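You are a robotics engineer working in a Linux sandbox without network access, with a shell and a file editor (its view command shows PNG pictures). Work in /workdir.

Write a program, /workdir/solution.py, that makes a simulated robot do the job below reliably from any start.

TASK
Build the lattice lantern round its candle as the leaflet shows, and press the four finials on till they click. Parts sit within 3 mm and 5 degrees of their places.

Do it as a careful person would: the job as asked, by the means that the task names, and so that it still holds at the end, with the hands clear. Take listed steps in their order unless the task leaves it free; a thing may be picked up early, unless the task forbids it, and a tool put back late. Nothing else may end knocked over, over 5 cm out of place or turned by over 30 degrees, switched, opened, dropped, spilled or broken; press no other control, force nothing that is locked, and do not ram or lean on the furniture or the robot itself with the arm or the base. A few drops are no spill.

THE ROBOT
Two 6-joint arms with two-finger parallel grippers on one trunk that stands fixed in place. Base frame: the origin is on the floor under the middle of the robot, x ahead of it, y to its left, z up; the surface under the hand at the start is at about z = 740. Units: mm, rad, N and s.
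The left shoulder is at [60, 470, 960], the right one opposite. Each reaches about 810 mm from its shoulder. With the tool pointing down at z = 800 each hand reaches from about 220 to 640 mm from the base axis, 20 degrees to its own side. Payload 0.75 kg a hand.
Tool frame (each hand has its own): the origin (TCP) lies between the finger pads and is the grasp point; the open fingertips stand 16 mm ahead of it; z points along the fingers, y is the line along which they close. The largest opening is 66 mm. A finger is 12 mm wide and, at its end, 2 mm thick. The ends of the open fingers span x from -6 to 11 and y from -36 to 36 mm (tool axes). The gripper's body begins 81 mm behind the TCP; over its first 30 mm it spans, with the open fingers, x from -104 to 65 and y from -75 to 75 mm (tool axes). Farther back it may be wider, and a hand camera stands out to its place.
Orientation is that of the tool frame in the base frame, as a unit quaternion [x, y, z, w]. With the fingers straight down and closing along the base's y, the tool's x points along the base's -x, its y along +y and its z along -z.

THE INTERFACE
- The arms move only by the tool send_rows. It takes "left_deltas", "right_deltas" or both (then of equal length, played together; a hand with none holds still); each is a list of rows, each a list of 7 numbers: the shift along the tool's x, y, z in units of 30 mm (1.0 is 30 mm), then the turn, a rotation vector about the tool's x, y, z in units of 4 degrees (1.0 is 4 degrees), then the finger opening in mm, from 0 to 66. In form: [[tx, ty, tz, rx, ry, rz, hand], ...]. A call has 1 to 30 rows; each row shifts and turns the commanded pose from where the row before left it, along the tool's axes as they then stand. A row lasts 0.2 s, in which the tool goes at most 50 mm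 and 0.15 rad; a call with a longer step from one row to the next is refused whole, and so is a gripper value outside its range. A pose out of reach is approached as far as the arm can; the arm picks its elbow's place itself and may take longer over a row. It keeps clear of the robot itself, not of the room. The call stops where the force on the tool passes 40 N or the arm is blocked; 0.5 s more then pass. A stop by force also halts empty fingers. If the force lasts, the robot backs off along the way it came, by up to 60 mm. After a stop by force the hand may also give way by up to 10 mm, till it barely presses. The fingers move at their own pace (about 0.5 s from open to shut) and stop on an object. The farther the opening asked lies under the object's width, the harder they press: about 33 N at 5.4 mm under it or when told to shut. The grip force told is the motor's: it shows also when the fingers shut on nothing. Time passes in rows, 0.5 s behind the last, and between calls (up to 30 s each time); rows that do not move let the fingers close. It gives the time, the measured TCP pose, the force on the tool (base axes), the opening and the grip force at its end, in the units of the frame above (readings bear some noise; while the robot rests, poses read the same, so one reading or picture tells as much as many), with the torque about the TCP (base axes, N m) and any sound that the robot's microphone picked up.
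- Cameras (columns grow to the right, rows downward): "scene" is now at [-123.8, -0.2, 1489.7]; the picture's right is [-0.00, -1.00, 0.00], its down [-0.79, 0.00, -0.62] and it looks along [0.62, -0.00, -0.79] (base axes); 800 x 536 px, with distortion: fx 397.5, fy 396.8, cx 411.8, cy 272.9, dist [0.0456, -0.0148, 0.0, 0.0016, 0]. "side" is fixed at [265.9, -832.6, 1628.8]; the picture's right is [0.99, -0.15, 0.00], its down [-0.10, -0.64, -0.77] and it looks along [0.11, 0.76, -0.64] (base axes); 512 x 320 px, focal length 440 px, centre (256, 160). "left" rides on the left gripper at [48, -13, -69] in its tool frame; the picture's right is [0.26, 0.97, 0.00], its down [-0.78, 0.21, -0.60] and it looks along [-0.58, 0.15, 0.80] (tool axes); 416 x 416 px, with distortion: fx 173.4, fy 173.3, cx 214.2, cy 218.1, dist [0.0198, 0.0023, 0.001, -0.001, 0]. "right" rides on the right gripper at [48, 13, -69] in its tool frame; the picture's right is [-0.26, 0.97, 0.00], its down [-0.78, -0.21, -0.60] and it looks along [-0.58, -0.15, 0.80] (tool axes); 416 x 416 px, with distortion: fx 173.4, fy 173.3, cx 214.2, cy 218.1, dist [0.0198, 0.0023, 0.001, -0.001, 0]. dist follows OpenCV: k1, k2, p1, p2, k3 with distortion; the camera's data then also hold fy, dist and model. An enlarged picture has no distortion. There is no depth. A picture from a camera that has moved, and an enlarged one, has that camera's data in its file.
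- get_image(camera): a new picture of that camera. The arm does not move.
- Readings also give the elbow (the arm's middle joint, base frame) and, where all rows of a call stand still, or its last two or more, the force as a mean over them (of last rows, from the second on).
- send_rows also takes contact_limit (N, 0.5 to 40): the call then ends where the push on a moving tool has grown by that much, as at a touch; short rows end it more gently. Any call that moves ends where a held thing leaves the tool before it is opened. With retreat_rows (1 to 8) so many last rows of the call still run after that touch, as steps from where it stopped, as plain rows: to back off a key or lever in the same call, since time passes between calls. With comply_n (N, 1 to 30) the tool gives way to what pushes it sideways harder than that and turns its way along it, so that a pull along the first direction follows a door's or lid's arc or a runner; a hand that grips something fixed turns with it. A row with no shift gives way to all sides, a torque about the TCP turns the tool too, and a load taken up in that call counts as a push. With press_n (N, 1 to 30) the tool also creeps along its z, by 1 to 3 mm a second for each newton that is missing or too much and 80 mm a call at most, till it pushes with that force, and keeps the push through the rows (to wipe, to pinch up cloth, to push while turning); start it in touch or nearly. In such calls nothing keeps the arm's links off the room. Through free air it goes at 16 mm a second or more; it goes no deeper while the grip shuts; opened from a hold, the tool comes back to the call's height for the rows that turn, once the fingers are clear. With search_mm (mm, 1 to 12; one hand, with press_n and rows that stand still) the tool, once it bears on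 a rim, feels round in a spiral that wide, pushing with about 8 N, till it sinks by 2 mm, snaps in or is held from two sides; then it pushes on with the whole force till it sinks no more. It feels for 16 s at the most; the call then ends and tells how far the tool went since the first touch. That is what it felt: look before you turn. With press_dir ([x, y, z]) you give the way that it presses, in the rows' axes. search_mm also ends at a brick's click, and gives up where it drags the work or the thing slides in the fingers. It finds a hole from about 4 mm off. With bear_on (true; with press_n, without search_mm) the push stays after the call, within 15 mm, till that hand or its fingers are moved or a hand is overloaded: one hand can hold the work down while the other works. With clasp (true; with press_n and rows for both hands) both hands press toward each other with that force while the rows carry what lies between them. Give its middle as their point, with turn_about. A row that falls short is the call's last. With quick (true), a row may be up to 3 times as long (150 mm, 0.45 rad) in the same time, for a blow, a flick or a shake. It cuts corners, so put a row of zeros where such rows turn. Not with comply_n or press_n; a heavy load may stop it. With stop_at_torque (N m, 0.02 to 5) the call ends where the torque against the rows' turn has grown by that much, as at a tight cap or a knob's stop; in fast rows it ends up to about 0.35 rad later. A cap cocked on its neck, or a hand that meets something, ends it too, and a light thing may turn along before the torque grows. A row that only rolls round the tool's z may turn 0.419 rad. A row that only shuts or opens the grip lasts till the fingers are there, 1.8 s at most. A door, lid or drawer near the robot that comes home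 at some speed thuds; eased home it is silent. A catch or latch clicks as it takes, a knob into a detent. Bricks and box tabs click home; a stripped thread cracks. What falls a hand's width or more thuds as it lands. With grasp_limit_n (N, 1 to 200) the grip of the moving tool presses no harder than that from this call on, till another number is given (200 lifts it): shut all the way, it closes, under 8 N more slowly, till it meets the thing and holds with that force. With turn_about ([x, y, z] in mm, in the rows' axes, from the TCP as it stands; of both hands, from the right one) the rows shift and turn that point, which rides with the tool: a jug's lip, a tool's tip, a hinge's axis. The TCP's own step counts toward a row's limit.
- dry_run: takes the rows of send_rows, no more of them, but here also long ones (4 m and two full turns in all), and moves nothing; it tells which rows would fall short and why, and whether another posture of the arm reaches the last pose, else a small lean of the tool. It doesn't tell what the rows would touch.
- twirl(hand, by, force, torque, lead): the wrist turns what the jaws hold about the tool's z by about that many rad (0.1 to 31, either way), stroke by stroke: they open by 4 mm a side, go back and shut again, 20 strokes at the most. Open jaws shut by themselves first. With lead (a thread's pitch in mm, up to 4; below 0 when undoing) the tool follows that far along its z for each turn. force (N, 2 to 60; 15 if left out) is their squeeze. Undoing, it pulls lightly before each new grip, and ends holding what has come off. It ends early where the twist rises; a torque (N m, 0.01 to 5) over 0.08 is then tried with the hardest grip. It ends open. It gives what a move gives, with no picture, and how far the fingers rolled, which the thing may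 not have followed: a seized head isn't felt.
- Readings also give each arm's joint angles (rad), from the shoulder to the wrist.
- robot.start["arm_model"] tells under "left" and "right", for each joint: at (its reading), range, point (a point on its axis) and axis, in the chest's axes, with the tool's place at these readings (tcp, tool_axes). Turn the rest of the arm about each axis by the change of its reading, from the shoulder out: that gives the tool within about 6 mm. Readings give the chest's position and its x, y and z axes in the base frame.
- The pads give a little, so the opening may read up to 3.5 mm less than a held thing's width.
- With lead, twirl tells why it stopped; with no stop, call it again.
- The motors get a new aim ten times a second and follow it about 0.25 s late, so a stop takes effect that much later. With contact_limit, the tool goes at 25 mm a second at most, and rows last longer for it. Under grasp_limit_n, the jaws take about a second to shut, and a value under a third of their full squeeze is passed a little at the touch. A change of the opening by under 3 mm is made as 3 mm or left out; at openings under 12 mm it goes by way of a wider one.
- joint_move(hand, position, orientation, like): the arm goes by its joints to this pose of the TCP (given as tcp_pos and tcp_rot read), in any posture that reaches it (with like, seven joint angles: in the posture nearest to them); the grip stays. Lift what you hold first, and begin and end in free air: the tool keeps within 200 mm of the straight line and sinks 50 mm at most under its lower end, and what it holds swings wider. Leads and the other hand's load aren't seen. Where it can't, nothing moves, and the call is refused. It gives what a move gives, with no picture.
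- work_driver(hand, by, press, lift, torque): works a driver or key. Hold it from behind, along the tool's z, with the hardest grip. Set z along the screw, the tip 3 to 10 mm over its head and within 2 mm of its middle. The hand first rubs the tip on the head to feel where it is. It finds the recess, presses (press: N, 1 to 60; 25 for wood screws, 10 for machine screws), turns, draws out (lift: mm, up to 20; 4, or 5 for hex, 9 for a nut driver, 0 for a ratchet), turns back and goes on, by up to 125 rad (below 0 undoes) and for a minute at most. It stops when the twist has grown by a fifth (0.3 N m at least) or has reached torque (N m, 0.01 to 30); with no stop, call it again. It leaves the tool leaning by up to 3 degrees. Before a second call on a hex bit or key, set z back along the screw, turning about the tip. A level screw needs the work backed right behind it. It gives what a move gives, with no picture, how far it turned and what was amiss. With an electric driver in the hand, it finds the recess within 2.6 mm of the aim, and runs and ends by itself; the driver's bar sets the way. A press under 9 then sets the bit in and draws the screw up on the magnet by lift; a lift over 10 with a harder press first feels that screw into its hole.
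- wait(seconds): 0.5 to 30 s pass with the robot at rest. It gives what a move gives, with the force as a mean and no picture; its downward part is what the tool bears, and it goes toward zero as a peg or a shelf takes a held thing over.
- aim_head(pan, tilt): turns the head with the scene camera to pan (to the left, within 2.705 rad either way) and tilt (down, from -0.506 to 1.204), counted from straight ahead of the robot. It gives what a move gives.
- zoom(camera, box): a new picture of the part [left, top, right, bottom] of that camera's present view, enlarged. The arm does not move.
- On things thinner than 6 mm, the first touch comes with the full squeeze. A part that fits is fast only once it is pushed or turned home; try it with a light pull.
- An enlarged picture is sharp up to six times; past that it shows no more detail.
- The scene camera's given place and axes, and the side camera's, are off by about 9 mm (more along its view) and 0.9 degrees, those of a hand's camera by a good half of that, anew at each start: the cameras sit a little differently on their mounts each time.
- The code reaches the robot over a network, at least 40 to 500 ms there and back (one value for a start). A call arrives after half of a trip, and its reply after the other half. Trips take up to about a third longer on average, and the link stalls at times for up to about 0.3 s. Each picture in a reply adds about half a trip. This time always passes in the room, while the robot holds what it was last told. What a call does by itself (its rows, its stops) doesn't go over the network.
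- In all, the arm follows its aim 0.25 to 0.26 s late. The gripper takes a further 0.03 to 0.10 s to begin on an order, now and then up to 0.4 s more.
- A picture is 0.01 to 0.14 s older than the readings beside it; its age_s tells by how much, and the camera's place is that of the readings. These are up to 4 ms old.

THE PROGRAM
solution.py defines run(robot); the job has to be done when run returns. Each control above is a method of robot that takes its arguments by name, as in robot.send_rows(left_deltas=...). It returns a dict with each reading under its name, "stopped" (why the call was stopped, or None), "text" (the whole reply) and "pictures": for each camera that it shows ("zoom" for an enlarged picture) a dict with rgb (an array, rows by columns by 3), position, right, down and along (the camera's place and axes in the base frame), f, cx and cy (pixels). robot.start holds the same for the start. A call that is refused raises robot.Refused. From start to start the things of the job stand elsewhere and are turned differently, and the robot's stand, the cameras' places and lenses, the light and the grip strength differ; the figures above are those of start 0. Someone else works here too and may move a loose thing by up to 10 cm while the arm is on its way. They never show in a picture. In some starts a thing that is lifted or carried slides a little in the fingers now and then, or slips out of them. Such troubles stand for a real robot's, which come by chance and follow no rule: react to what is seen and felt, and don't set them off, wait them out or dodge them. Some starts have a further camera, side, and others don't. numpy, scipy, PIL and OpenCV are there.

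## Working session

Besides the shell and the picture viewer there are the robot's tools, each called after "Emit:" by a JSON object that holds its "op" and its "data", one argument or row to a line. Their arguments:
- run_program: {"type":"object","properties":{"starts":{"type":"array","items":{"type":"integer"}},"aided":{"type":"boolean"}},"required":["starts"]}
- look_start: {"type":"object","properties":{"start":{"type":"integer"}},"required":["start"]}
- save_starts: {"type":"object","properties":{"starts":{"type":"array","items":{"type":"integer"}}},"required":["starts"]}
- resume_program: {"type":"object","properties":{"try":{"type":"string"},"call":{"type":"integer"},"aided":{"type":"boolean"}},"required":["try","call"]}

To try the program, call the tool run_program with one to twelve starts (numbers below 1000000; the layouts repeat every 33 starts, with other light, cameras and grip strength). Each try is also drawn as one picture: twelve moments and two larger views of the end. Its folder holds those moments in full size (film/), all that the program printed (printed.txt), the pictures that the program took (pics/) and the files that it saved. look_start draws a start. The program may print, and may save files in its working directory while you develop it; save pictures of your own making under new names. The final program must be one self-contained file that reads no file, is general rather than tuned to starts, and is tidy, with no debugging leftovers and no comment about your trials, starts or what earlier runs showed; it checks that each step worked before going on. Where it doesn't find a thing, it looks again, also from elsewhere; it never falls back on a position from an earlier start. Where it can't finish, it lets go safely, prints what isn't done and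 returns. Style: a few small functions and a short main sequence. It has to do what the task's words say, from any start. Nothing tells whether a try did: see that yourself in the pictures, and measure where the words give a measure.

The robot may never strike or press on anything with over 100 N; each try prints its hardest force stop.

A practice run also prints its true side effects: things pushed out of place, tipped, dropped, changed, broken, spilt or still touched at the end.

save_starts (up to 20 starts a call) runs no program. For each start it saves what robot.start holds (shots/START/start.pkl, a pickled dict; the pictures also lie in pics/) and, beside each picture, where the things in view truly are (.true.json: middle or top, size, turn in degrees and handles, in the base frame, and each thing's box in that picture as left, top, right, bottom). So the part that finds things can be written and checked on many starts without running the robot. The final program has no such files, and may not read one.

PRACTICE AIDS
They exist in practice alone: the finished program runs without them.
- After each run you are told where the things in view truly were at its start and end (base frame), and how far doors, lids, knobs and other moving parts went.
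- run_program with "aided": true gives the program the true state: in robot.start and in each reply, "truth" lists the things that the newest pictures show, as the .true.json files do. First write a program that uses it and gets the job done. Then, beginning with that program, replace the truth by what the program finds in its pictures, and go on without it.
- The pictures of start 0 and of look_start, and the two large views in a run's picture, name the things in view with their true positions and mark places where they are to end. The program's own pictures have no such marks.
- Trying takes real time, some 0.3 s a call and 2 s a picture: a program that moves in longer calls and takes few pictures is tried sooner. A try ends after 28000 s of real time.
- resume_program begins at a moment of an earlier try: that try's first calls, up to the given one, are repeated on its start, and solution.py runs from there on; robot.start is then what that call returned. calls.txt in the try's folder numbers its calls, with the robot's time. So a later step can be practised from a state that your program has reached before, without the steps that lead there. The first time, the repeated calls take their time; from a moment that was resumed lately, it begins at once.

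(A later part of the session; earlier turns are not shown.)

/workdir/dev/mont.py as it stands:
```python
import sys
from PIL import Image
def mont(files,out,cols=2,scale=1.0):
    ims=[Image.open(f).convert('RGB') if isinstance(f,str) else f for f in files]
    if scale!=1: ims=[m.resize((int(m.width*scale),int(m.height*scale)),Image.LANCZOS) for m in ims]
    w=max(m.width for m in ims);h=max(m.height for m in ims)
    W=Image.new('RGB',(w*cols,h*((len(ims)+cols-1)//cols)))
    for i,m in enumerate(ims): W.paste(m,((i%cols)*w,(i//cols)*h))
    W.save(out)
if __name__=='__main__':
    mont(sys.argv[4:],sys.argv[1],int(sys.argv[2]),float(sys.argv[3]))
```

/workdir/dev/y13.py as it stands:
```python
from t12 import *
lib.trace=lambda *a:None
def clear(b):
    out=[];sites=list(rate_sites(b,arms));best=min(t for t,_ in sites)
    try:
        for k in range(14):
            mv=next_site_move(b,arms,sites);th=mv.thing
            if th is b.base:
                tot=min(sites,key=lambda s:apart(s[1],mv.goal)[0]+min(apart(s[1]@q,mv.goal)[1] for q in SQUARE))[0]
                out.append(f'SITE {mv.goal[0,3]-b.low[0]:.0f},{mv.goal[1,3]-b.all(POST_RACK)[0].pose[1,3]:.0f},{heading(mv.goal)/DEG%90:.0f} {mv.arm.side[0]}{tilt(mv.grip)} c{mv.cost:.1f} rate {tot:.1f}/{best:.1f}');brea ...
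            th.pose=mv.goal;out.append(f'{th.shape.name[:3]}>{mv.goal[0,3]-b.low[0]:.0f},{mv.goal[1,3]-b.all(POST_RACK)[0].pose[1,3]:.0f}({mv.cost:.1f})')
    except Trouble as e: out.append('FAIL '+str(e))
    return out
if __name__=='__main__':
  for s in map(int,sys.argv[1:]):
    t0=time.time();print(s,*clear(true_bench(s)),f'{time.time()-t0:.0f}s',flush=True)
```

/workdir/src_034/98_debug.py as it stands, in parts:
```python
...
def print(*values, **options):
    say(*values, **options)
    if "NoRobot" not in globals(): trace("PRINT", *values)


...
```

View /workdir/runs/034_start228/film.png

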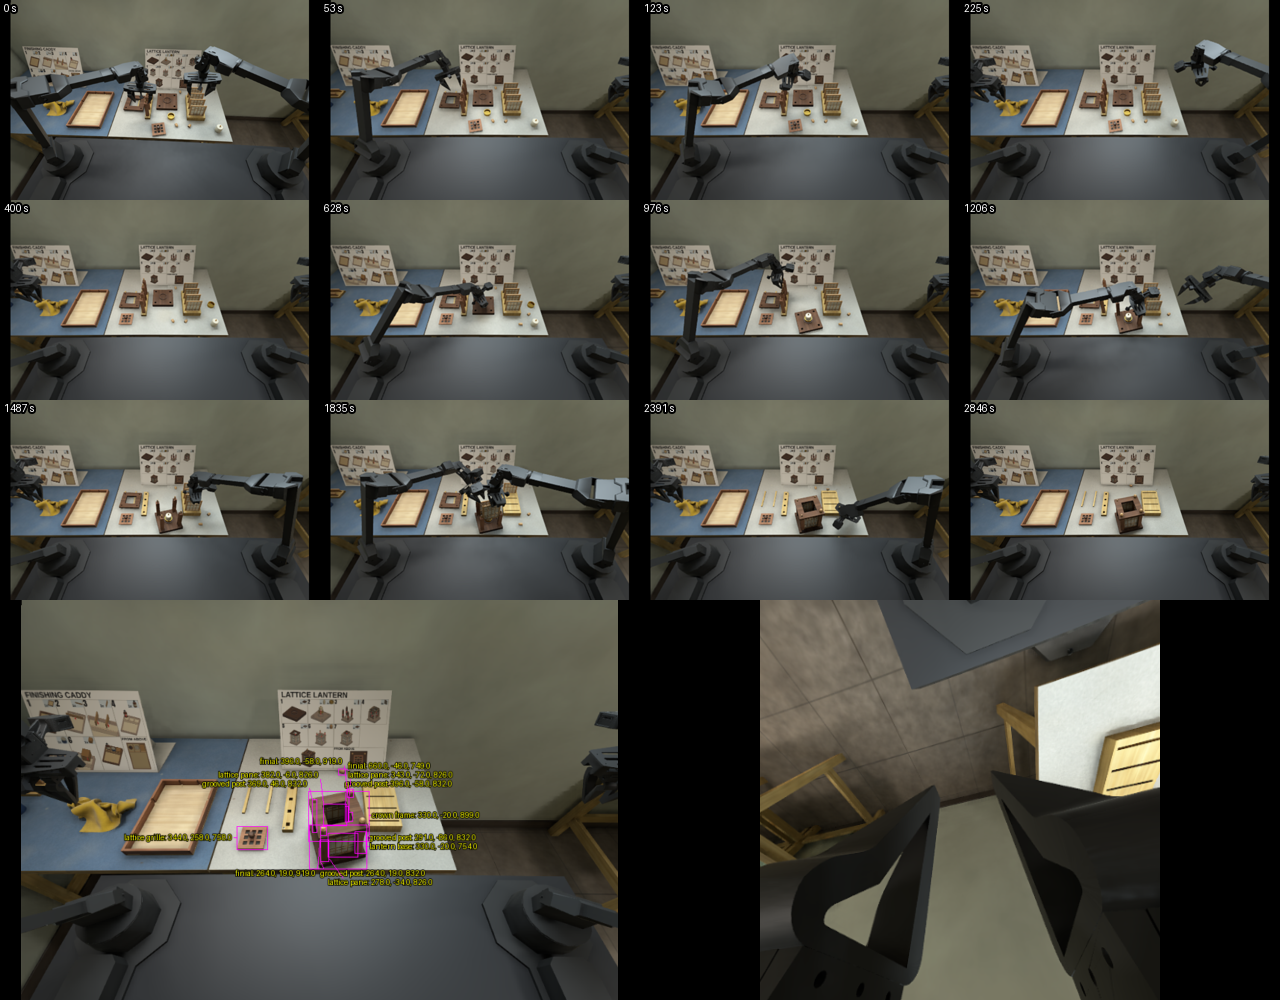

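```bash
cd /workdir; cat dev/build.sh; cat src/98_debug.py; cat dev/ck.py; cat dev/lib.py; grep -n "trace\|snap(" src/*.py | head -60
```

```text
#!/bin/bash
# build.sh [extra files]: solution.py from the sources
cd /workdir; cat src/[0-9]*.py "$@" > solution.py; python -m py_compile solution.py; wc -l solution.py


SNAPS = [0]


def trace(*values):
    with np.printoptions(precision=2, suppress=True, linewidth=200):
        with open("trace.txt", "a") if "Counted" in globals() and "NoRobot" not in globals() else contextlib.nullcontext() as f:
            say(*[round(float(v), 2) if isinstance(v, (float, np.floating)) else v for v in values], file=f)


say = print


def print(*values, **options):
    say(*values, **options)
    if "NoRobot" not in globals(): trace("PRINT", *values)


def snap(name, view, placed, cover=()):
    SNAPS[0] += 1
    im = np.uint8(view.image)[..., ::-1].copy()
    scale = max(1, 800 // max(im.shape))
    im = cv2.resize(im, None, fx=scale, fy=scale, interpolation=cv2.INTER_CUBIC)
    for i, (shape, where) in enumerate(placed):
        for u in (view.project(view.edges(shape, where, [*placed[:i], *placed[i + 1:], *cover])[0]) + .5) * scale - .5:
            cv2.circle(im, (int(round(u[0] * 8)), int(round(u[1] * 8))), 9, (0, 255, 0) if i == 0 else (255, 255, 0), -1, cv2.LINE_AA, 3)
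    cv2.imwrite(f"s{SNAPS[0]:03d}_{name}.jpg", im)
    trace(f"      [s{SNAPS[0]:03d}]")


import pickle, io, os


class Counted:
    def __init__(s, robot, n=0): s.robot, s.n = robot, n
    def __getattr__(s, name):
        a = getattr(s.robot, name)
        if not callable(a) or name == 'Refused': return a
        def call(**k):
            s.n += 1
            return a(**k)
        return call


def named():
    return {**{s.name: s for s in (BASE, POST, PANE, CROWN, GRILLE, SOCKET, CANDLE, FINIAL, POST_RACK, PANE_RACK)},
            **{k: v for k, v in globals().items() if isinstance(v, type) and k in ('Arm', 'Bench', 'View', 'Thing')}}


def checkpoint(robot, bench, arms):
    ids = {id(v): k for k, v in named().items()}; ids[id(robot)] = 'robot'
    class P(pickle.Pickler):
        def persistent_id(s, o): return ids.get(id(o))
    for arm in arms: arm.reply = {k: v for k, v in arm.reply.items() if k != 'pictures'}
    with open(f'ck{robot.n}.pkl', 'wb') as f: P(f).dump((bench, arms))
    trace('CHECKPOINT', robot.n, [(t.shape.name[:3]) for t in bench.all('built')])


def restore(robot, path):
    objs = {**named(), 'robot': robot}
    class U(pickle.Unpickler):
        def persistent_load(s, k): return objs[k]
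    robot.n = int(os.path.basename(path)[2:-4])
    bench, arms = U(open(path, 'rb')).load()
    arms[0].other, arms[1].other = arms[::-1]; arms[0].load = arms[1].load = None
    for t in bench.things:
        if not hasattr(t, 'clicked'): t.clicked, t.presses = t.state == 'built', 0
    if not hasattr(bench, 'room'):
        bench.room = np.full(GRID.shape[:2], 999.0)
    return bench, arms


def resumed(robot):
    bench, arms = restore(robot, RESUME)
    try:
        for shape in SEATS: assemble(bench, arms, shape)
        print("DONE", [t.clicked for t in bench.all(FINIAL)])
    except Trouble as t:
        print("Stopped", t)
"""dev loader: from lib import *"""
import glob,json,pickle,os,sys,time
from PIL import Image
_src=''.join(open(f).read() for f in sorted(glob.glob('/workdir/src/[0-9]*.py')))
exec(compile(_src,'src','exec'),globals())
np.set_printoptions(precision=2,suppress=True,linewidth=160)
from mont import mont
def load(path):
    path=path[:-4] if path.endswith('.png') else path
    d=json.load(open(path+'.json'));d['rgb']=np.array(Image.open(path+'.png').convert('RGB'));v=View(d);v.rgb=d['rgb'];return v
def draw(view,placed,scale=1,color=(0,255,0),cover=()):
    im=getattr(view,'rgb',None)
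    if im is None: im=np.uint8(view.image)
    im=cv2.resize(im,None,fx=scale,fy=scale,interpolation=cv2.INTER_CUBIC)
    for i,(sh,O) in enumerate(placed):
        P,D=view.edges(sh,O,placed[:i]+placed[i+1:]+list(cover))
        for u in (view.project(P)+.5)*scale-.5: cv2.circle(im,(int(round(u[0]*8)),int(round(u[1]*8))),7,color,-1,cv2.LINE_AA,3)
    return Image.fromarray(im)
def truth(s):
    return json.load(open(f'/workdir/shots/{s%33}/pics/000_scene.true.json'))['things']
def fit_dims(maker,params,items,sigma=(5,5,5,2,2,2),iters=6,prior=2.0,verbose=True):
    """items: list of [views, pose, cover]; every item has its own pose."""
    names=list(params);x=np.array([params[k] for k in names],float);x0=x.copy()
    sg=spread(*sigma);M0=[it[1] for it in items];tw=np.zeros((len(items),6))
    for width in [3,2]+[1.3]*(iters-2):
        sh=maker(**dict(zip(names,x)));alt=[maker(**dict(zip(names,x+1e-4*e))) for e in np.eye(len(x))]
        n=len(x)+6*len(items);H=np.zeros((n,n));g=np.zeros(n);H[:len(x),:len(x)]=np.eye(len(x))/prior**2;g[:len(x)]=(x0-x)/prior**2;rr=[]
        for k,it in enumerate(items):
            M=it[1];sl=np.r_[np.arange(len(x)),len(x)+6*k+np.arange(6)]
            H[sl[-6:],sl[-6:]]+=sg**-2.;g[sl[-6:]]-=tw[k]/sg**2
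            for v in it[0]:
                eye=apply(inv(M),v.pose[:3,3]);P0,_=sh.outline(eye);P,D=v.edges(sh,M,it[2] if len(it)>2 else ())
                if not len(P): continue
                idx=np.linalg.norm(apply(M,P0)[None]-P[:,None],axis=2).argmin(1)
                S,G=v.across(P,D,8);r,w=nearest_edges(S,width);cols=[]
                for a in alt:
                    P1=a.outline(eye)[0]
                    cols.append((((P1-P0)[idx]@M[:3,:3].T)*G).sum(1)*1e4 if len(P1)==len(P0) else np.zeros(len(P)))
                J=np.c_[np.array(cols).T,G,np.cross(P-M[:3,3],G)]
                H[np.ix_(sl,sl)]+=J.T@(J*w[:,None]);g[sl]+=J.T@(w*r);rr.append((np.sum(w*r*r),np.sum(w),len(w)))
        d=np.linalg.solve(H,g);x=x+d[:len(x)];tw+=d[len(x):].reshape(-1,6)
        for k,it in enumerate(items): it[1]=pose(M0[k][:3,3]+tw[k,:3],Rotation.from_rotvec(tw[k,3:]).as_matrix()@M0[k][:3,:3])
    sd=np.sqrt(np.diag(np.linalg.inv(H)));a=np.sum(rr,0)
    if verbose: print(' '.join(f'{k}={v:.2f}({s:.2f})' for k,v,s in zip(names,x,sd)),'rms',np.sqrt(a[0]/a[1]).round(2),'q',(a[1]/a[2]).round(2))
    return dict(zip(names,x))
exec(open('/workdir/dev/ck.py').read(),globals())
class NoRobot: pass
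def ck(path): return restore(NoRobot(),'/workdir/runs/'+path)
src/30_vision.py:130:    return fit[1] * fit[2][:3, :3].trace()
src/45_bench.py:113:            trace("search", body[0][0].name, (move @ where)[:3, 3], quality, colours)
src/45_bench.py:161:        trace("edges", front - racks[:, 0].min(), right, left)
src/45_bench.py:172:            trace("leaflet", self.leaflet[:2, 3] - self.all(POST_RACK)[0].pose[:2, 3], heading(self.leaflet) / DEG + 90, _.diagonal()[:3], (self.leaflet - poses[0])[:3, 3])
src/45_bench.py:179:        close = view is None  # trace
src/45_bench.py:182:        if close or quality < 0.5: trace("refit", close, things[0].shape.name, quality, to_twist(inv(pose(middle_of(body))) @ move @ pose(middle_of(body))) / spread(1, 1, 1, 1, 1, 1))
src/45_bench.py:183:        if close: snap("refit", view, moved(move, body), known)
src/45_bench.py:218:        trace("built", *[f"{t.shape.name[:3]}:{self.shows(apply(t.pose, t.shape.points), t).mean():.1f}/{match([overview], [(t.shape, t.pose)], t.pose, SLIGHT, self.placed(t))[1]:.2f}" for t in self.all("built")])
src/50_arm.py:105:            trace("HEARD", heard) if heard else None
src/50_arm.py:130:        trace("   FORCE", self.reply[self.side + "_force"]) if free and np.linalg.norm(self.reply[self.side + "_force"]) > 6 else None
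src/50_arm.py:159:            trace("   settle", miss)
src/50_arm.py:190:        trace("   creep", to_twist(inv(self.nominal(self.q) @ self.mount) @ view.pose) / spread(1, 1, 1, 1, 1, 1))
src/60_room.py:53:    if best[0] < 0: trace("   route", best[0], best[1], allowed)
src/60_room.py:140:        trace("calib", arm.q, quality, to_twist(inv(view.pose) @ move @ view.pose) / spread(1, 1, 1, 1, 1, 1))
src/60_room.py:145:                trace("   outlier", np.array(misfits))
src/60_room.py:149:            trace("errors", arm.errors / PRIOR, np.array(misfits))
src/65_plan.py:152:    trace("plan", shape.name, _, i, j - len(parts), move.cost, move.arm.side, np.arccos(-move.grip[2, 2]) / DEG)
src/65_plan.py:158:        trace("awkward", move.cost, move.how.width)
src/65_plan.py:220:        trace("site", _, site[:2, 3], heading(site) / DEG % 90, costs.min())
src/70_handle.py:17:    trace("sight", thing.shape.name, quality, to_twist(inv(pivot) @ move @ pivot) / spread(1, 1, 1, 1, 1, 1))
src/70_handle.py:18:    snap("sight", view, moved(move, body), known)
src/70_handle.py:40:    trace("   arrived", (arm.tool() - thing.pose @ move.grip @ shift(z=-STAND_OFF))[:3, 3])
src/70_handle.py:45:        trace("   near", back, (arm.tool() - tool)[:3, 3])
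src/70_handle.py:56:    trace("grasp", move.arm.width, to_twist(hold @ move.grip) / spread(1, 1, 1, 1, 1, 1), move.grip[:3, 3])
src/70_handle.py:105:    def told(self):  # trace
src/70_handle.py:106:        now, goal = self.arm.tool() @ self.hold, self.offset @ self.goal  # trace
src/70_handle.py:107:        return np.r_[apply(now, self.foot) - apply(goal, self.foot), to_twist(now @ inv(goal))[3:] / DEG]  # trace
src/70_handle.py:125:                trace("watch", len(options), watcher.camera()[:3, 3] - self.mouth[:3, 3], q)
src/70_handle.py:150:            trace("      slide", -slide[2, 3], np.array([fit[1] for fit in matches]), *[(fit[0] @ slide @ pads - pads)[:3, 3].round(1) for fit in matches])
src/70_handle.py:154:        for view in views: snap("slid", view, moved(move, part), cover)
src/70_handle.py:155:        trace("SLID", quality, fits[0][0], (move @ pads - pads)[:3, 3])
src/70_handle.py:177:            trace("   refine", "holder " if eye is arm else "watcher", ("seat", "part")[k], quality, to_twist(inv(pivot) @ move @ pivot) / spread(1, 1, 1, 1, 1, 1))
src/70_handle.py:183:        for eye, view in zip(eyes, views): view.pose = (np.eye(4) if eye is arm else self.skew) @ eye.camera(); snap("look", view, arm.holding() + moved(self.offset, [(t.shape, t.pose) for t in self.seat]), arm.body() + moved(self.skew, arm.other.body()))  # trace
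src/70_handle.py:184:        trace("   slips", *(self.slips / spread(1, 1, 1, 1, 1, 1)).round(1))
src/70_handle.py:193:        trace("over", self.told())
src/70_handle.py:195:        trace("down", self.depth - 7, self.told(), self.arm.reply[self.arm.side + "_force"])
src/70_handle.py:199:        trace("entered", self.told())
src/70_handle.py:206:            trace("down", round(height), self.told(), self.arm.reply[self.arm.side + "_force"])
src/70_handle.py:215:            trace("pressed", force, self.told(), self.arm.reply[self.arm.side + "_force"])
src/70_handle.py:220:        trace("seen", self.told())
src/70_handle.py:285:        trace("TROUBLE", trouble, move.arm.width)
src/70_handle.py:315:        trace("pressing", force, apply(arm.tool(), tips) - apply(shift(z=-HOVER) @ above, tips), arm.reply[arm.side + "_force"], arm.width, move.grip[2, :2])
src/90_main.py:59:    robot = Counted(robot); SNAPS[0] = 0  # trace
src/90_main.py:60:    if RESUME: return resumed(robot)  # trace
src/98_debug.py:6:def trace(*values):
src/98_debug.py:8:        with open("trace.txt", "a") if "Counted" in globals() and "NoRobot" not in globals() else contextlib.nullcontext() as f:
src/98_debug.py:17:    if "NoRobot" not in globals(): trace("PRINT", *values)
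src/98_debug.py:20:def snap(name, view, placed, cover=()):
src/98_debug.py:29:    trace(f"      [s{SNAPS[0]:03d}]")
```

```bash
cd /workdir; cat dev/resume.py; dev/build.sh dev/ck.py dev/resume.py
```

```text
RESUME = None
1858 solution.py
```

Emit:
{"op": "run_program", "data": {
  "starts": [225,228,229]
}}

```text
start 225: the program ran to its end; ended at 2408 s after 881 calls; force stops 0; side effects: none; picture: runs/035_start225/film.png
truly, at the start (base frame, mm): lantern base middle [481.0, -7.0, 754.0], turned 102.0 degrees; brass candle socket middle [317.0, 210.0, 751.0], turned -113.0 degrees; battery candle middle [288.0, 108.0, 774.0], turned 49.0 degrees; grooved post middle [391.0, 145.0, 830.0], turned -90.0 degrees; grooved post middle [447.0, 145.0, 830.0], turned -90.0 degrees; grooved post middle [503.0, 145.0, 830.0], turned -90.0 degrees; grooved post middle [559.0, 145.0, 830.0], turned -90.0 degrees; lattice pane middle [394.0, -180.0, 810.0], turned -90.0 degrees; lattice pane middle [448.0, -180.0, 810.0], turned -90.0 degrees; lattice pane middle [502.0, -180.0, 810.0], turned -90.0 degrees; lattice pane middle [556.0, -180.0, 810.0], turned -90.0 degrees; crown frame middle [574.0, 253.0, 754.0], turned 172.0 degrees; lattice grille middle [420.0, 274.0, 758.0], turned -113.0 degrees; finial middle [475.0, -312.0, 749.0], turned -118.0 degrees; finial middle [644.0, -216.0, 749.0], turned -25.0 degrees; finial middle [298.0, -203.0, 749.0], turned 46.0 degrees
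truly, at the end (base frame, mm): lantern base middle [332.0, -19.0, 754.0], turned 102.0 degrees; brass candle socket middle [332.0, -19.0, 773.0], turned 134.0 degrees; battery candle middle [332.0, -18.0, 800.0], turned -14.0 degrees; grooved post middle [396.0, -61.0, 832.0], turned 102.0 degrees; grooved post middle [290.0, -84.0, 832.0], turned 12.0 degrees; grooved post middle [268.0, 22.0, 832.0], turned -79.0 degrees; grooved post middle [373.0, 44.0, 832.0], turned -166.0 degrees; lattice pane middle [343.0, -73.0, 826.0], turned 12.0 degrees; lattice pane middle [385.0, -8.0, 826.0], turned -78.0 degrees; lattice pane middle [279.0, -31.0, 826.0], turned -78.0 degrees; lattice pane middle [321.0, 33.0, 826.0], turned -168.0 degrees; crown frame middle [332.0, -19.0, 899.0], turned -168.0 degrees; lattice grille middle [333.0, -19.0, 916.0], turned 102.0 degrees; finial middle [290.0, -84.0, 919.0], turned -76.0 degrees; finial middle [268.0, 22.0, 919.0], turned -127.0 degrees; finial middle [396.0, -61.0, 919.0], turned -64.0 degrees
Handling the crown: the crown is not where it was.
The lantern is built.

start 228: the program ran to its end; ended at 2987 s after 1056 calls; force stops 0; side effects: none; picture: runs/035_start228/film.png
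truly, at the start (base frame, mm): lantern base middle [527.0, 16.0, 754.0], turned -180.0 degrees; brass candle socket middle [393.0, -14.0, 751.0], turned -125.0 degrees; battery candle middle [304.0, -311.0, 774.0], turned 177.0 degrees; grooved post middle [391.0, 145.0, 830.0], turned -90.0 degrees; grooved post middle [447.0, 145.0, 830.0], turned -90.0 degrees; grooved post middle [503.0, 145.0, 830.0], turned -90.0 degrees; grooved post middle [559.0, 145.0, 830.0], turned -90.0 degrees; lattice pane middle [394.0, -180.0, 810.0], turned -90.0 degrees; lattice pane middle [448.0, -180.0, 810.0], turned -90.0 degrees; lattice pane middle [502.0, -180.0, 810.0], turned -90.0 degrees; lattice pane middle [556.0, -180.0, 810.0], turned -90.0 degrees; crown frame middle [501.0, 251.0, 755.0], turned 88.0 degrees; lattice grille middle [295.0, 64.0, 757.0], turned 11.0 degrees; finial middle [630.0, -85.0, 749.0], turned 150.0 degrees; finial middle [326.0, -52.0, 749.0], turned 167.0 degrees; finial middle [618.0, -182.0, 749.0], turned -134.0 degrees
truly, at the end (base frame, mm): lantern base middle [331.0, -20.0, 754.0], turned -166.0 degrees; brass candle socket middle [331.0, -20.0, 773.0], turned 147.0 degrees; battery candle middle [332.0, -19.0, 800.0], turned -138.0 degrees; grooved post middle [397.0, -59.0, 832.0], turned 104.0 degrees; grooved post middle [292.0, -85.0, 832.0], turned 14.0 degrees; grooved post middle [265.0, 19.0, 832.0], turned -76.0 degrees; grooved post middle [370.0, 46.0, 832.0], turned -166.0 degrees; lattice pane middle [345.0, -72.0, 826.0], turned 14.0 degrees; lattice pane middle [317.0, 33.0, 826.0], turned -166.0 degrees; lattice pane middle [278.0, -33.0, 826.0], turned -76.0 degrees; lattice pane middle [384.0, -6.0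, 826.0], turned -76.0 degrees; crown frame middle [331.0, -19.0, 899.0], turned 104.0 degrees; lattice grille middle [331.0, -19.0, 917.0], turned -76.0 degrees; finial middle [265.0, 19.0, 919.0], turned -161.0 degrees; finial middle [292.0, -86.0, 919.0], turned -108.0 degrees; finial middle [370.0, 46.0, 919.0], turned -155.0 degrees
Handling the base: stopped in row 17 (left hand): the held thing left the tool; the commanded pose is now the measured one.
The lantern is built.

start 229: the program ran to its end; ended at 185 s after 68 calls; force stops 0; side effects: none; picture: runs/035_start229/film.png
truly, at the start (base frame, mm): lantern base middle [520.0, -65.0, 754.0], turned 88.0 degrees; brass candle socket middle [306.0, -228.0, 751.0], turned -6.0 degrees; battery candle middle [372.0, -140.0, 774.0], turned -105.0 degrees; grooved post middle [391.0, 45.0, 830.0], turned -90.0 degrees; grooved post middle [447.0, 45.0, 830.0], turned -90.0 degrees; grooved post middle [503.0, 45.0, 830.0], turned -90.0 degrees; grooved post middle [559.0, 45.0, 830.0], turned -90.0 degrees; lattice pane middle [394.0, -280.0, 810.0], turned -90.0 degrees; lattice pane middle [448.0, -280.0, 810.0], turned -90.0 degrees; lattice pane middle [502.0, -280.0, 810.0], turned -90.0 degrees; lattice pane middle [556.0, -280.0, 810.0], turned -90.0 degrees; crown frame middle [499.0, 212.0, 755.0], turned 174.0 degrees; lattice grille middle [339.0, 190.0, 757.0], turned -97.0 degrees; finial middle [511.0, -424.0, 749.0], turned 103.0 degrees; finial middle [309.0, -365.0, 749.0], turned -140.0 degrees; finial middle [383.0, -414.0, 749.0], turned 166.0 degrees
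truly, at the end (base frame, mm): lantern base middle [520.0, -65.0, 754.0], turned 88.0 degrees; brass candle socket middle [306.0, -228.0, 751.0], turned -6.0 degrees; battery candle middle [372.0, -140.0, 774.0], turned -105.0 degrees; grooved post middle [391.0, 45.0, 830.0], turned -90.0 degrees; grooved post middle [447.0, 45.0, 830.0], turned -90.0 degrees; grooved post middle [503.0, 45.0, 830.0], turned -90.0 degrees; grooved post middle [559.0, 45.0, 830.0], turned -90.0 degrees; lattice pane middle [394.0, -280.0, 810.0], turned -90.0 degrees; lattice pane middle [448.0, -280.0, 810.0], turned -90.0 degrees; lattice pane middle [502.0, -280.0, 810.0], turned -90.0 degrees; lattice pane middle [556.0, -280.0, 810.0], turned -90.0 degrees; crown frame middle [499.0, 212.0, 755.0], turned 174.0 degrees; lattice grille middle [339.0, 190.0, 757.0], turned -97.0 degrees; finial middle [511.0, -424.0, 749.0], turned 103.0 degrees; finial middle [309.0, -365.0, 749.0], turned -140.0 degrees; finial middle [383.0, -414.0, 749.0], turned 166.0 degrees
Stopped: the left hand's camera could not be matched to the table. Not done: socket, candle, post, pane, crown, finial, grille.
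```

```bash
cd /workdir; ls runs/035_start229 | head -30; grep -v "creep" runs/035_start229/trace.txt | cut -c1-220 | head -90
```

```text
calls.txt
film
film.png
pics
printed.txt
s001_refit.jpg
solution.py
trace.txt
search post rack [397.37  42.51 722.68] 0.65 0.94
search pane rack [ 413.32 -281.93  730.56] 0.78 0.95
search base [536.84 -75.68 735.97] 0.88 0.92
edges -149.63 -495.0 270.0
leaflet [ 253.36 -172.22] -6.61 [3.39 1.75 7.96] [ 0.99  0.13 -0.34]
refit True base 0.88 [-0.02 -0.11  0.01  0.   -0.    0.02]
      [s001]
search crown [518.56 203.79 743.68] 0.9 0.94
search grille [355.38 183.08 739.48] 0.78 0.99
search socket [ 319.5  -232.91  739.98] 0.58 0.76
search candle [ 385.54 -145.42  740.06] 0.55 0.86
search finial [ 584.36 -415.82  748.89] 0.7 0.83
search finial [ 323.98 -357.87  748.98] 0.68 0.98
search finial [ 534.57 -440.21  748.91] 0.65 0.91
search finial [ 406.83 -415.71  749.19] 0.75 0.94
built bas:1.0/0.87
calib [ 0.65  0.69  0.9   0.21  1.43 -0.46] 0.36 [  7.11 -12.02 -13.62   1.81  -2.76  -1.33]
   FORCE [-5.0, 5.0, -1.6]
calib [ 0.74  0.76  0.73  0.05  1.55 -0.71] 0.37 [  2.33 -14.68 -12.1    1.13  -3.31  -1.  ]
   FORCE [-4.5, 4.8, -1.1]
calib [ 0.81  0.82  0.6  -0.04  1.64 -0.61] 0.36 [  4.76 -15.24 -12.73   1.52  -3.57  -1.56]
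calib [ 0.91  0.8   0.67 -0.22  1.56 -1.4 ] 0.47 [ -9.44 -12.42 -14.56  -1.11  -3.82  -2.21]
calib [0.29 0.45 1.9  1.31 0.91 0.01] 0.51 [ 3.92 -5.79  6.8  -0.9  -0.19  0.72]
calib [0.29 0.46 1.91 1.38 0.82 2.23] 0.38 [ -2.45 -12.23  -2.08   1.45   1.11   0.75]
calib [ 1.32  1.    0.88 -1.01  1.2   2.19] 0.27 [ 3.14 -3.84 11.49  1.62  0.62  1.  ]
calib [ 1.3   0.83  1.12 -0.85  1.32  2.34] 0.3 [-0.56  0.48 -9.2   1.48 -0.24  0.79]
calib [ 1.3   0.87  0.99 -0.8   1.44  1.4 ] 0.28 [-0.46 -2.97 -4.19  0.45 -0.36  0.4 ]
calib [ 1.15  0.84  0.69 -0.47  1.59  1.59] 0.33 [ -2.98  -4.89 -12.2    1.28   0.36   0.68]
calib [ 1.22  0.64  1.27 -0.69  1.21  1.56] 0.29 [-3.28 -7.18  1.17  1.   -0.62  0.03]
calib [ 1.27  0.27  2.14 -1.45  0.68  2.4 ] 0.41 [ -2.43 -10.24  -6.6    1.94  -0.58  -0.08]
calib [ 1.26  0.87  1.18 -1.08  1.    1.01] 0.42 [-10.68  -4.58  -9.92   1.9    0.34  -0.29]
calib [ 1.25  0.92  0.98 -0.93  1.12  0.39] 0.52 [-13.48   1.18  -9.2    1.72   0.19   0.23]
   FORCE [-0.8, 6.4, 0.2]
calib [ 1.37  0.99  0.79 -0.91  1.58 -2.51] 0.48 [ 4.08 -0.82  3.06  0.52  0.2   0.05]
   outlier [44.89 18.97 47.24 24.49]
calib [ 0.21  0.52  1.74  1.14  1.02 -2.67] 0.51 [-1.14 -0.22  1.95  0.53  0.58  1.01]
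   outlier [64.75  8.45  6.92 15.84]
calib [ 0.55  0.22  2.09  1.23  0.36 -2.42] 0.47 [-2.18 -0.15 -2.26  0.5   0.27  0.09]
calib [0.5  0.16 2.17 1.44 0.47 0.62] 0.58 [ 1.51  0.26 -0.2  -0.22 -0.14 -0.54]
calib [ 0.95  0.14  2.05 -0.66  0.39  0.22] 0.41 [-0.68  0.94 -2.06  0.19  0.2   0.54]
calib [ 0.99  0.27  2.01 -1.02  0.39  0.37] 0.42 [-0.65  0.49 -1.81  0.01  0.2   0.27]
PRINT Stopped: the left hand's camera could not be matched to the table. Not done: socket, candle, post, pane, crown, finial, grille.
```

```bash
cd /workdir; for s in 225 228; do echo == $s; grep -E "^calib|^errors|outlier|^sight|PRINT" runs/035_start$s/trace.txt | cut -c1-200 | head -60; done
```

```text
== 225
calib [ 0.64  0.69  0.8   0.03  1.71 -0.27] 0.48 [ 3.22 -0.71  0.1   0.51  2.73  1.33]
calib [0.03 0.41 2.01 1.26 1.   2.11] 0.45 [ -4.42 -12.18  -1.43  -3.32   1.57   1.14]
calib [ 1.38  0.74  1.41 -1.09  1.12  2.47] 0.55 [ 5.19 -2.35 -6.61  0.81 -0.32  1.3 ]
calib [ 1.11  0.38  1.96 -1.42  0.43  2.48] 0.5 [ 3.28  0.81 -2.42  0.65 -0.4   0.09]
calib [ 1.28  0.41  1.96 -1.42  0.75  0.7 ] 0.51 [ 0.31  3.57  1.21  0.38 -0.48  0.39]
calib [ 1.07  0.07  2.25 -1.22  0.58 -1.65] 0.48 [ 3.14  2.69 -3.07 -0.35 -0.42 -0.44]
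calib [ 1.07  0.93  0.71 -0.61  1.75 -1.58] 0.55 [ 2.84  0.04  1.8   0.67 -0.43 -0.62]
   outlier [15.04 45.83 12.93  6.8   7.32 32.73 32.99]
calib [ 0.09  0.71  1.35  0.81  1.41 -1.62] 0.46 [ 2.69  0.44  2.07 -0.33 -0.9   0.43]
errors [-0.94  0.08 -0.29  1.36 -0.49 -0.78 -0.85 -0.62  0.63 -0.03 -0.42  1.04  1.83 -0.39 -0.05] [ 8.69  7.71  1.41 11.96 25.58 27.93 20.44]
calib [ 0.24  0.72  0.96  0.47  1.62 -0.35] 0.61 [  4.7  -16.89  -7.26   0.81  -2.6    3.72]
calib [ 1.26  0.6   1.54 -0.89  1.34  1.82] 0.69 [-7.45  7.24  3.06  0.6   0.21  2.36]
calib [ 0.25 -0.06  2.35  1.21  0.47  1.75] 0.61 [ 5.6  -3.73 -3.88 -0.69 -0.8  -0.11]
calib [-0.    0.26  2.27  1.42  0.86 -1.32] 0.52 [ 0.08 -1.35 -0.31  0.06 -0.34  0.14]
calib [ 1.07  0.68  1.29 -0.49  0.54 -1.35] 0.42 [-0.03 -0.97  2.71 -0.03  0.06 -0.41]
calib [ 1.09  0.72  1.17 -0.73  1.48 -1.54] 0.67 [ 0.95 -1.18 -0.59 -0.55 -0.1  -0.36]
calib [ 1.12  0.66  1.16 -0.7   1.52 -1.91] 0.7 [ 0.62 -0.91 -0.76 -0.37 -0.1  -0.25]
calib [ 1.16  0.59  1.62 -1.48  0.37 -1.9 ] 0.46 [-0.93 -1.56 -0.42  0.12  0.39 -0.09]
errors [-0.12  0.2  -0.13  0.04 -0.26 -2.25  0.29 -0.05  0.17  0.08  0.44 -2.46 -0.22  0.38 -0.43] [6.7  8.6  2.65 6.47 5.08 6.03 6.51]
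sight base 0.89 [-0.32  0.55  1.32  0.12  0.28  0.02]
sight socket 0.68 [-6.14 -0.82  2.2   0.52 -0.2  -0.03]
sight candle 0.77 [-4.19 -2.16  1.49  0.6  -0.02  0.2 ]
sight post 0.68 [-0.49 -0.96 -2.28  0.42 -0.14  0.39]
sight post 0.56 [ 0.19  0.41 -0.27  0.68 -0.25  0.39]
sight post 0.6 [ 0.17 -0.55  0.23  0.49 -0.09  0.01]
sight post 0.72 [-0.03  1.22 -1.05  0.6  -0.02  0.11]
sight pane 0.58 [-0.13 -0.42  0.84  0.24  0.45  0.03]
sight pane 0.62 [-0.48  0.44  0.56  0.39  0.11 -0.11]
sight pane 0.61 [-0.26  0.32 -0.43  0.36  0.14 -0.02]
sight pane 0.57 [-0.61 -0.15 -1.13  0.17  0.19 -0.  ]
sight crown 0.33 [ 0.67 -0.78  7.08 -0.33 -2.21  0.57]
PRINT Handling the crown: the crown is not where it was.
sight crown 0.62 [-7.15  1.14  5.19  0.33  0.87  0.8 ]
sight finial 0.58 [-0.86 -1.76 -0.58 -0.01 -0.   -0.39]
sight finial 0.63 [ 1.26  1.37  2.14 -0.07  0.26  0.09]
sight finial 0.58 [0.65 1.15 1.61 0.11 0.12 0.06]
sight finial 0.68 [-1.38  2.3  -0.43  0.01 -0.    1.47]
sight finial 0.45 [-5.98 -3.92  3.71  0.09 -0.01 -0.04]
sight finial 0.45 [-5.37 -3.21  2.61 -0.03 -0.02  0.12]
sight finial 0.63 [ 0.53  0.6  -0.04 -0.01  0.   -1.48]
sight finial 0.67 [ 0.71  0.07 -0.2   0.13  0.15 -0.04]
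sight finial 0.68 [ 0.67 -0.02  0.55  0.09 -0.    0.01]
sight finial 0.6 [-1.95 -1.73 -0.45 -0.01  0.03  0.43]
sight finial 0.56 [-1.38 -1.21 -0.45 -0.04  0.   -0.87]
sight finial 0.42 [-5.26 -4.52  2.2   0.08  0.12  0.26]
sight finial 0.39 [-5.01 -4.87  4.03  0.05  0.2   0.03]
sight grille 0.67 [-8.07 -0.79  4.03  0.68  0.13  0.73]
PRINT The lantern is built.
== 228
calib [ 0.64  0.69  0.82  0.03  1.69 -0.27] 0.67 [ 3.24 -5.49  5.87 -0.89 -2.57 -2.34]
calib [0.03 0.4  2.02 1.26 0.98 2.1 ] 0.6 [ 1.   -3.61  4.24 -0.95 -0.54  0.62]
calib [ 1.3   0.69  1.48 -1.13  1.04  2.46] 0.68 [-3.55  2.4  -0.97  0.45 -0.31 -0.29]
calib [ 1.16  0.9   0.64 -0.31  1.08  2.66] 0.74 [-0.35 -1.19 -2.07  0.06 -0.1  -0.07]
calib [0.2  0.98 0.61 0.67 1.81 2.1 ] 0.7 [0.37 0.82 2.99 0.19 0.31 0.18]
calib [ 0.25  0.83  0.94  0.58  1.63 -0.73] 0.66 [ 1.28  0.22  0.95  0.07 -0.49 -0.15]
calib [ 1.27  0.91  1.   -0.85  1.68 -0.53] 0.75 [ 0.93  0.39  0.45  0.22 -0.1  -0.03]
errors [ 0.26  0.01  0.15 -1.19  0.28 -0.09  0.   -0.38  0.57  0.58  0.98 -1.42  0.19  1.05  0.71] [ 8.2  10.28  1.41 11.47  9.08  4.67  1.94]
calib [ 0.23  0.63  1.14  0.46  1.55 -0.39] 0.58 [-2.2   6.27 -7.28  1.94  1.11  1.59]
calib [ 1.3   0.57  1.59 -0.87  1.36  1.86] 0.62 [ 0.44  1.63  0.12 -0.1  -0.18  0.25]
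calib [ 0.26 -0.12  2.42  1.21  0.47  1.75] 0.63 [-1.35 -4.85 -1.63 -0.46 -0.52 -0.33]
calib [-0.02  0.22  2.34  1.45  0.87 -1.37] 0.6 [ 1.35  0.45  1.35 -0.06 -0.2  -0.13]
calib [ 0.85  0.62  1.38  0.41  0.54 -1.37] 0.67 [-0.08 -0.36  0.63  0.03 -0.14  0.17]
calib [ 1.09  0.66  1.33 -0.52  0.54 -1.29] 0.72 [ 0.57 -1.84 -0.58 -0.07 -0.24  0.18]
calib [ 1.12  0.67  1.25 -0.73  1.48 -1.5 ] 0.64 [ 1.13  0.2  -0.98 -0.32  0.11 -0.22]
errors [ 0.14  0.01  0.11 -0.73 -1.3  -0.16 -0.52 -0.18 -0.08  0.3   0.33 -0.18  0.33  0.19  0.03] [3.55 5.98 2.12 4.16 3.26 7.77 9.98]
sight grille 0.78 [-1.6  -0.23  1.74  0.08 -0.23  0.26]
sight socket 0.71 [-0.08  1.26  0.73  0.43 -0.21  0.05]
sight finial 0.49 [-0.31 -0.37  0.23 -0.03  0.05 -0.73]
sight finial 0.58 [-0.72  0.06  0.18 -0.01 -0.01 -1.05]
sight base 0.82 [-1.11  0.61  1.62 -0.14  0.02  0.21]
PRINT Handling the base: stopped in row 17 (left hand): the held thing left the tool; the commanded pose is now the measured one.
sight base 0.86 [-0.42  0.2   0.71  0.07  0.21  0.37]
sight socket 0.71 [ 0.16 -0.78 -1.42  0.03  0.04 -0.01]
sight candle 0.49 [ 1.1   0.15 -0.07  0.08 -0.    0.01]
sight post 0.75 [-0.62  0.65 -0.55  0.02 -0.08  0.28]
sight post 0.58 [-0.04  0.64  0.08  0.15 -0.04  0.32]
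sight post 0.75 [-0.31  0.13  0.39  0.09  0.02  0.03]
sight post 0.8 [ 0.36  1.39 -0.4   0.03 -0.03  0.05]
sight pane 0.55 [ 0.56 -0.86  0.89  0.25  0.13  0.29]
sight pane 0.59 [-0.46 -0.42  0.25  0.31  0.05  0.22]
sight pane 0.54 [-0.57 -0.27  0.    0.28  0.17  0.23]
sight pane 0.56 [-0.35 -0.37 -0.92  0.11  0.13  0.2 ]
sight crown 0.75 [-4.35 -0.13  3.25 -0.07  0.28  0.31]
sight finial 0.57 [ 0.87 -0.18 -0.1   0.03  0.    1.58]
sight finial 0.7 [ 0.24 -0.86  0.85  0.15  0.12  0.17]
sight finial 0.6 [ 0.51 -0.97  1.32  0.08  0.17  0.17]
sight finial 0.56 [ 0.65 -0.46 -0.14  0.03  0.    1.02]
sight finial 0.74 [ 1.68 -1.78  0.8  -0.02  0.07  0.17]
sight finial 0.61 [ 1.62 -1.63  0.61 -0.02  0.02  0.18]
sight finial 0.58 [-0.24 -1.5  -0.49 -0.    0.01 -1.19]
sight finial 0.65 [ 0.45  1.24 -0.46  0.    0.   -0.02]
sight finial 0.54 [-0.78 -1.12  2.48  0.06  0.2   0.1 ]
sight finial 0.49 [-0.87 -1.2   1.63  0.11  0.11  0.16]
sight finial 0.56 [-1.   -1.05 -0.18 -0.03  0.   -1.54]
sight finial 0.49 [ 1.31  0.47 -0.32  0.   -0.04  0.65]
sight finial 0.68 [-0.73 -0.27  1.27  0.07  0.1  -0.01]
sight finial 0.62 [-0.76 -0.07  1.68  0.03  0.01 -0.03]
sight grille 0.77 [-3.    0.58  0.78  0.05 -0.    0.16]
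PRINT The lantern is built.
```

```bash
cd /workdir; cat dev/y14.py; cat runs/035_start229/calls.txt | cut -c1-150 | head -80; ls runs/035_start229/pics | head -60
```

```text
from y13 import *
import re
class Replay:
    def __init__(s,run):
        s.fs=sorted([f for f in glob.glob(f'../runs/{run}/pics/*.png')],key=lambda f:int(re.findall(r'(\d+)_[a-z]+\.png',f)[0]))
    def pic(s,f):
        d=json.load(open(f[:-4]+'.json'));d['rgb']=np.array(Image.open(f).convert('RGB'));return d
    def aim_head(s,**k): pass
    def get_image(s,camera):
        z=[i for i,f in enumerate(s.fs) if f.endswith('zoom.png')][0]
        f=[f for f in s.fs[:z] if f.endswith('scene.png')][-1];s.fs=s.fs[z:]
        return {'pictures':{'scene':s.pic(f)}}
    def zoom(s,**k): return {'pictures':{'zoom':s.pic(s.fs.pop(0))}}
lib.snap=lambda *a,**k:None
b=Bench(Replay('033_start194'),0,.9);b.robot=None
pickle.dump([(t.shape.name,t.pose) for t in b.things],open('/tmp/x.pkl','wb'))
print(b.low,b.high,[(t.shape.name[:3],t.pose[:2,3]) for t in b.all('loose')])
g=b.all(GRILLE)[0];site=shift(321,-88,740)
print([p[:2,3] for p in spare_places(b,GRILLE,[(Shape().block(110,0,22),site)])])
im=np.uint8(np.clip(b.room*3,0,255))[::-1,::-1];Image.fromarray(cv2.resize(im,None,fx=3,fy=3,interpolation=cv2.INTER_NEAREST)).save('../pics/a.png')
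print(GRID[0,0],GRID[-1,-1],CELL)
print(*clear(b))
1 6.6 s send_rows
2 13.2 s send_rows
3 19.7 s send_rows
4 20.8 s aim_head
5 20.8 s get_image
6 20.9 s zoom
7 21.3 s zoom
8 21.8 s zoom
9 22.9 s zoom
10 23.3 s zoom
11 23.8 s zoom
12 23.9 s zoom
13 25.1 s zoom
14 25.8 s zoom
15 26.4 s zoom
16 26.7 s zoom
17 27.3 s zoom
18 28.1 s zoom
19 28.8 s zoom
20 29.6 s zoom
21 36.8 s send_rows
22 36.8 s zoom
23 40.0 s send_rows
24 40.0 s zoom
25 42.6 s send_rows
26 42.6 s zoom
27 47.3 s send_rows
28 47.3 s zoom
29 54.9 s send_rows
30 61.5 s send_rows
31 61.5 s zoom
32 68.8 s send_rows
33 75.3 s send_rows
34 75.4 s zoom
35 84.3 s send_rows
36 90.8 s send_rows
37 97.4 s send_rows
38 97.5 s zoom
39 100.2 s send_rows
40 100.3 s zoom
41 104.5 s send_rows
42 104.5 s zoom
43 108.0 s send_rows
44 108.1 s zoom
45 111.0 s send_rows
46 111.1 s zoom
47 114.4 s send_rows
48 114.5 s zoom
49 119.1 s send_rows
50 119.2 s zoom
51 122.4 s send_rows
52 122.4 s zoom
53 129.7 s send_rows
54 136.2 s send_rows
55 136.3 s zoom
56 144.4 s send_rows
57 151.0 s send_rows
58 151.0 s zoom
59 154.1 s send_rows
60 154.1 s zoom
61 161.4 s send_rows
62 167.9 s send_rows
63 168.0 s zoom
64 175.0 s send_rows
65 181.6 s send_rows
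66 181.6 s zoom
67 184.5 s send_rows
68 184.6 s zoom
000_left.json
000_left.png
000_right.json
000_right.png
000_scene.json
000_scene.png
000_side.json
000_side.png
008_scene.json
008_scene.png
009_zoom.json
009_zoom.png
010_zoom.json
010_zoom.png
011_zoom.json
011_zoom.png
012_zoom.json
012_zoom.png
013_zoom.json
013_zoom.png
014_zoom.json
014_zoom.png
015_zoom.json
015_zoom.png
016_zoom.json
016_zoom.png
017_zoom.json
017_zoom.png
018_zoom.json
018_zoom.png
020_zoom.json
020_zoom.png
021_zoom.json
021_zoom.png
022_zoom.json
022_zoom.png
023_zoom.json
023_zoom.png
024_zoom.json
024_zoom.png
027_zoom.json
027_zoom.png
029_zoom.json
029_zoom.png
032_zoom.json
032_zoom.png
034_zoom.json
034_zoom.png
039_zoom.json
039_zoom.png
044_zoom.json
044_zoom.png
051_zoom.json
051_zoom.png
053_zoom.json
053_zoom.png
056_zoom.json
056_zoom.png
058_zoom.json
058_zoom.png
```

```bash
cd /workdir; ls runs/035_start229/pics/*zoom.png | wc -l; ls runs/035_start229/pics/*zoom.png | tail -20 | xargs -n1 basename | tr '\n' ' '; python dev/mont.py pics/a.png 4 0.75 $(ls runs/035_start229/pics/*zoom.png | tail -20 | head -8); python -c "
from PIL import Image; print(Image.open('pics/a.png').size)"; cat runs/035_start229/pics/027_zoom.json; cat dev/y13.py | head -40
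```

```text
35
027_zoom.png 029_zoom.png 032_zoom.png 034_zoom.png 039_zoom.png 044_zoom.png 051_zoom.png 053_zoom.png 056_zoom.png 058_zoom.png 061_zoom.png 063_zoom.png 066_zoom.png 068_zoom.png 072_zoom.png 076_zoom.png 079_zoom.png 083_zoom.png 087_zoom.png 089_zoom.png (1248, 624)
{"position": [451.4, 150.5, 1010.7], "right": [0.738, 0.6509, -0.1781], "down": [0.5582, -0.4404, 0.7032], "along": [0.3792, -0.6184, -0.6883], "f": 178.7, "cx": 213.0, "cy": 218.0, "age_s": 0.112}from t12 import *
lib.trace=lambda *a:None
def clear(b):
    out=[];sites=list(rate_sites(b,arms));best=min(t for t,_ in sites)
    try:
        for k in range(14):
            mv=next_site_move(b,arms,sites);th=mv.thing
            if th is b.base:
                tot=min(sites,key=lambda s:apart(s[1],mv.goal)[0]+min(apart(s[1]@q,mv.goal)[1] for q in SQUARE))[0]
                out.append(f'SITE {mv.goal[0,3]-b.low[0]:.0f},{mv.goal[1,3]-b.all(POST_RACK)[0].pose[1,3]:.0f},{heading(mv.goal)/DEG%90:.0f} {mv.arm.side[0]}{tilt(mv.grip)} c{mv.cost:.1f} rate {tot:.1f}/{best:.1f}');break
            th.pose=mv.goal;out.append(f'{th.shape.name[:3]}>{mv.goal[0,3]-b.low[0]:.0f},{mv.goal[1,3]-b.all(POST_RACK)[0].pose[1,3]:.0f}({mv.cost:.1f})')
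    except Trouble as e: out.append('FAIL '+str(e))
    return out
if __name__=='__main__':
  for s in map(int,sys.argv[1:]):
    t0=time.time();print(s,*clear(true_bench(s)),f'{time.time()-t0:.0f}s',flush=True)
```

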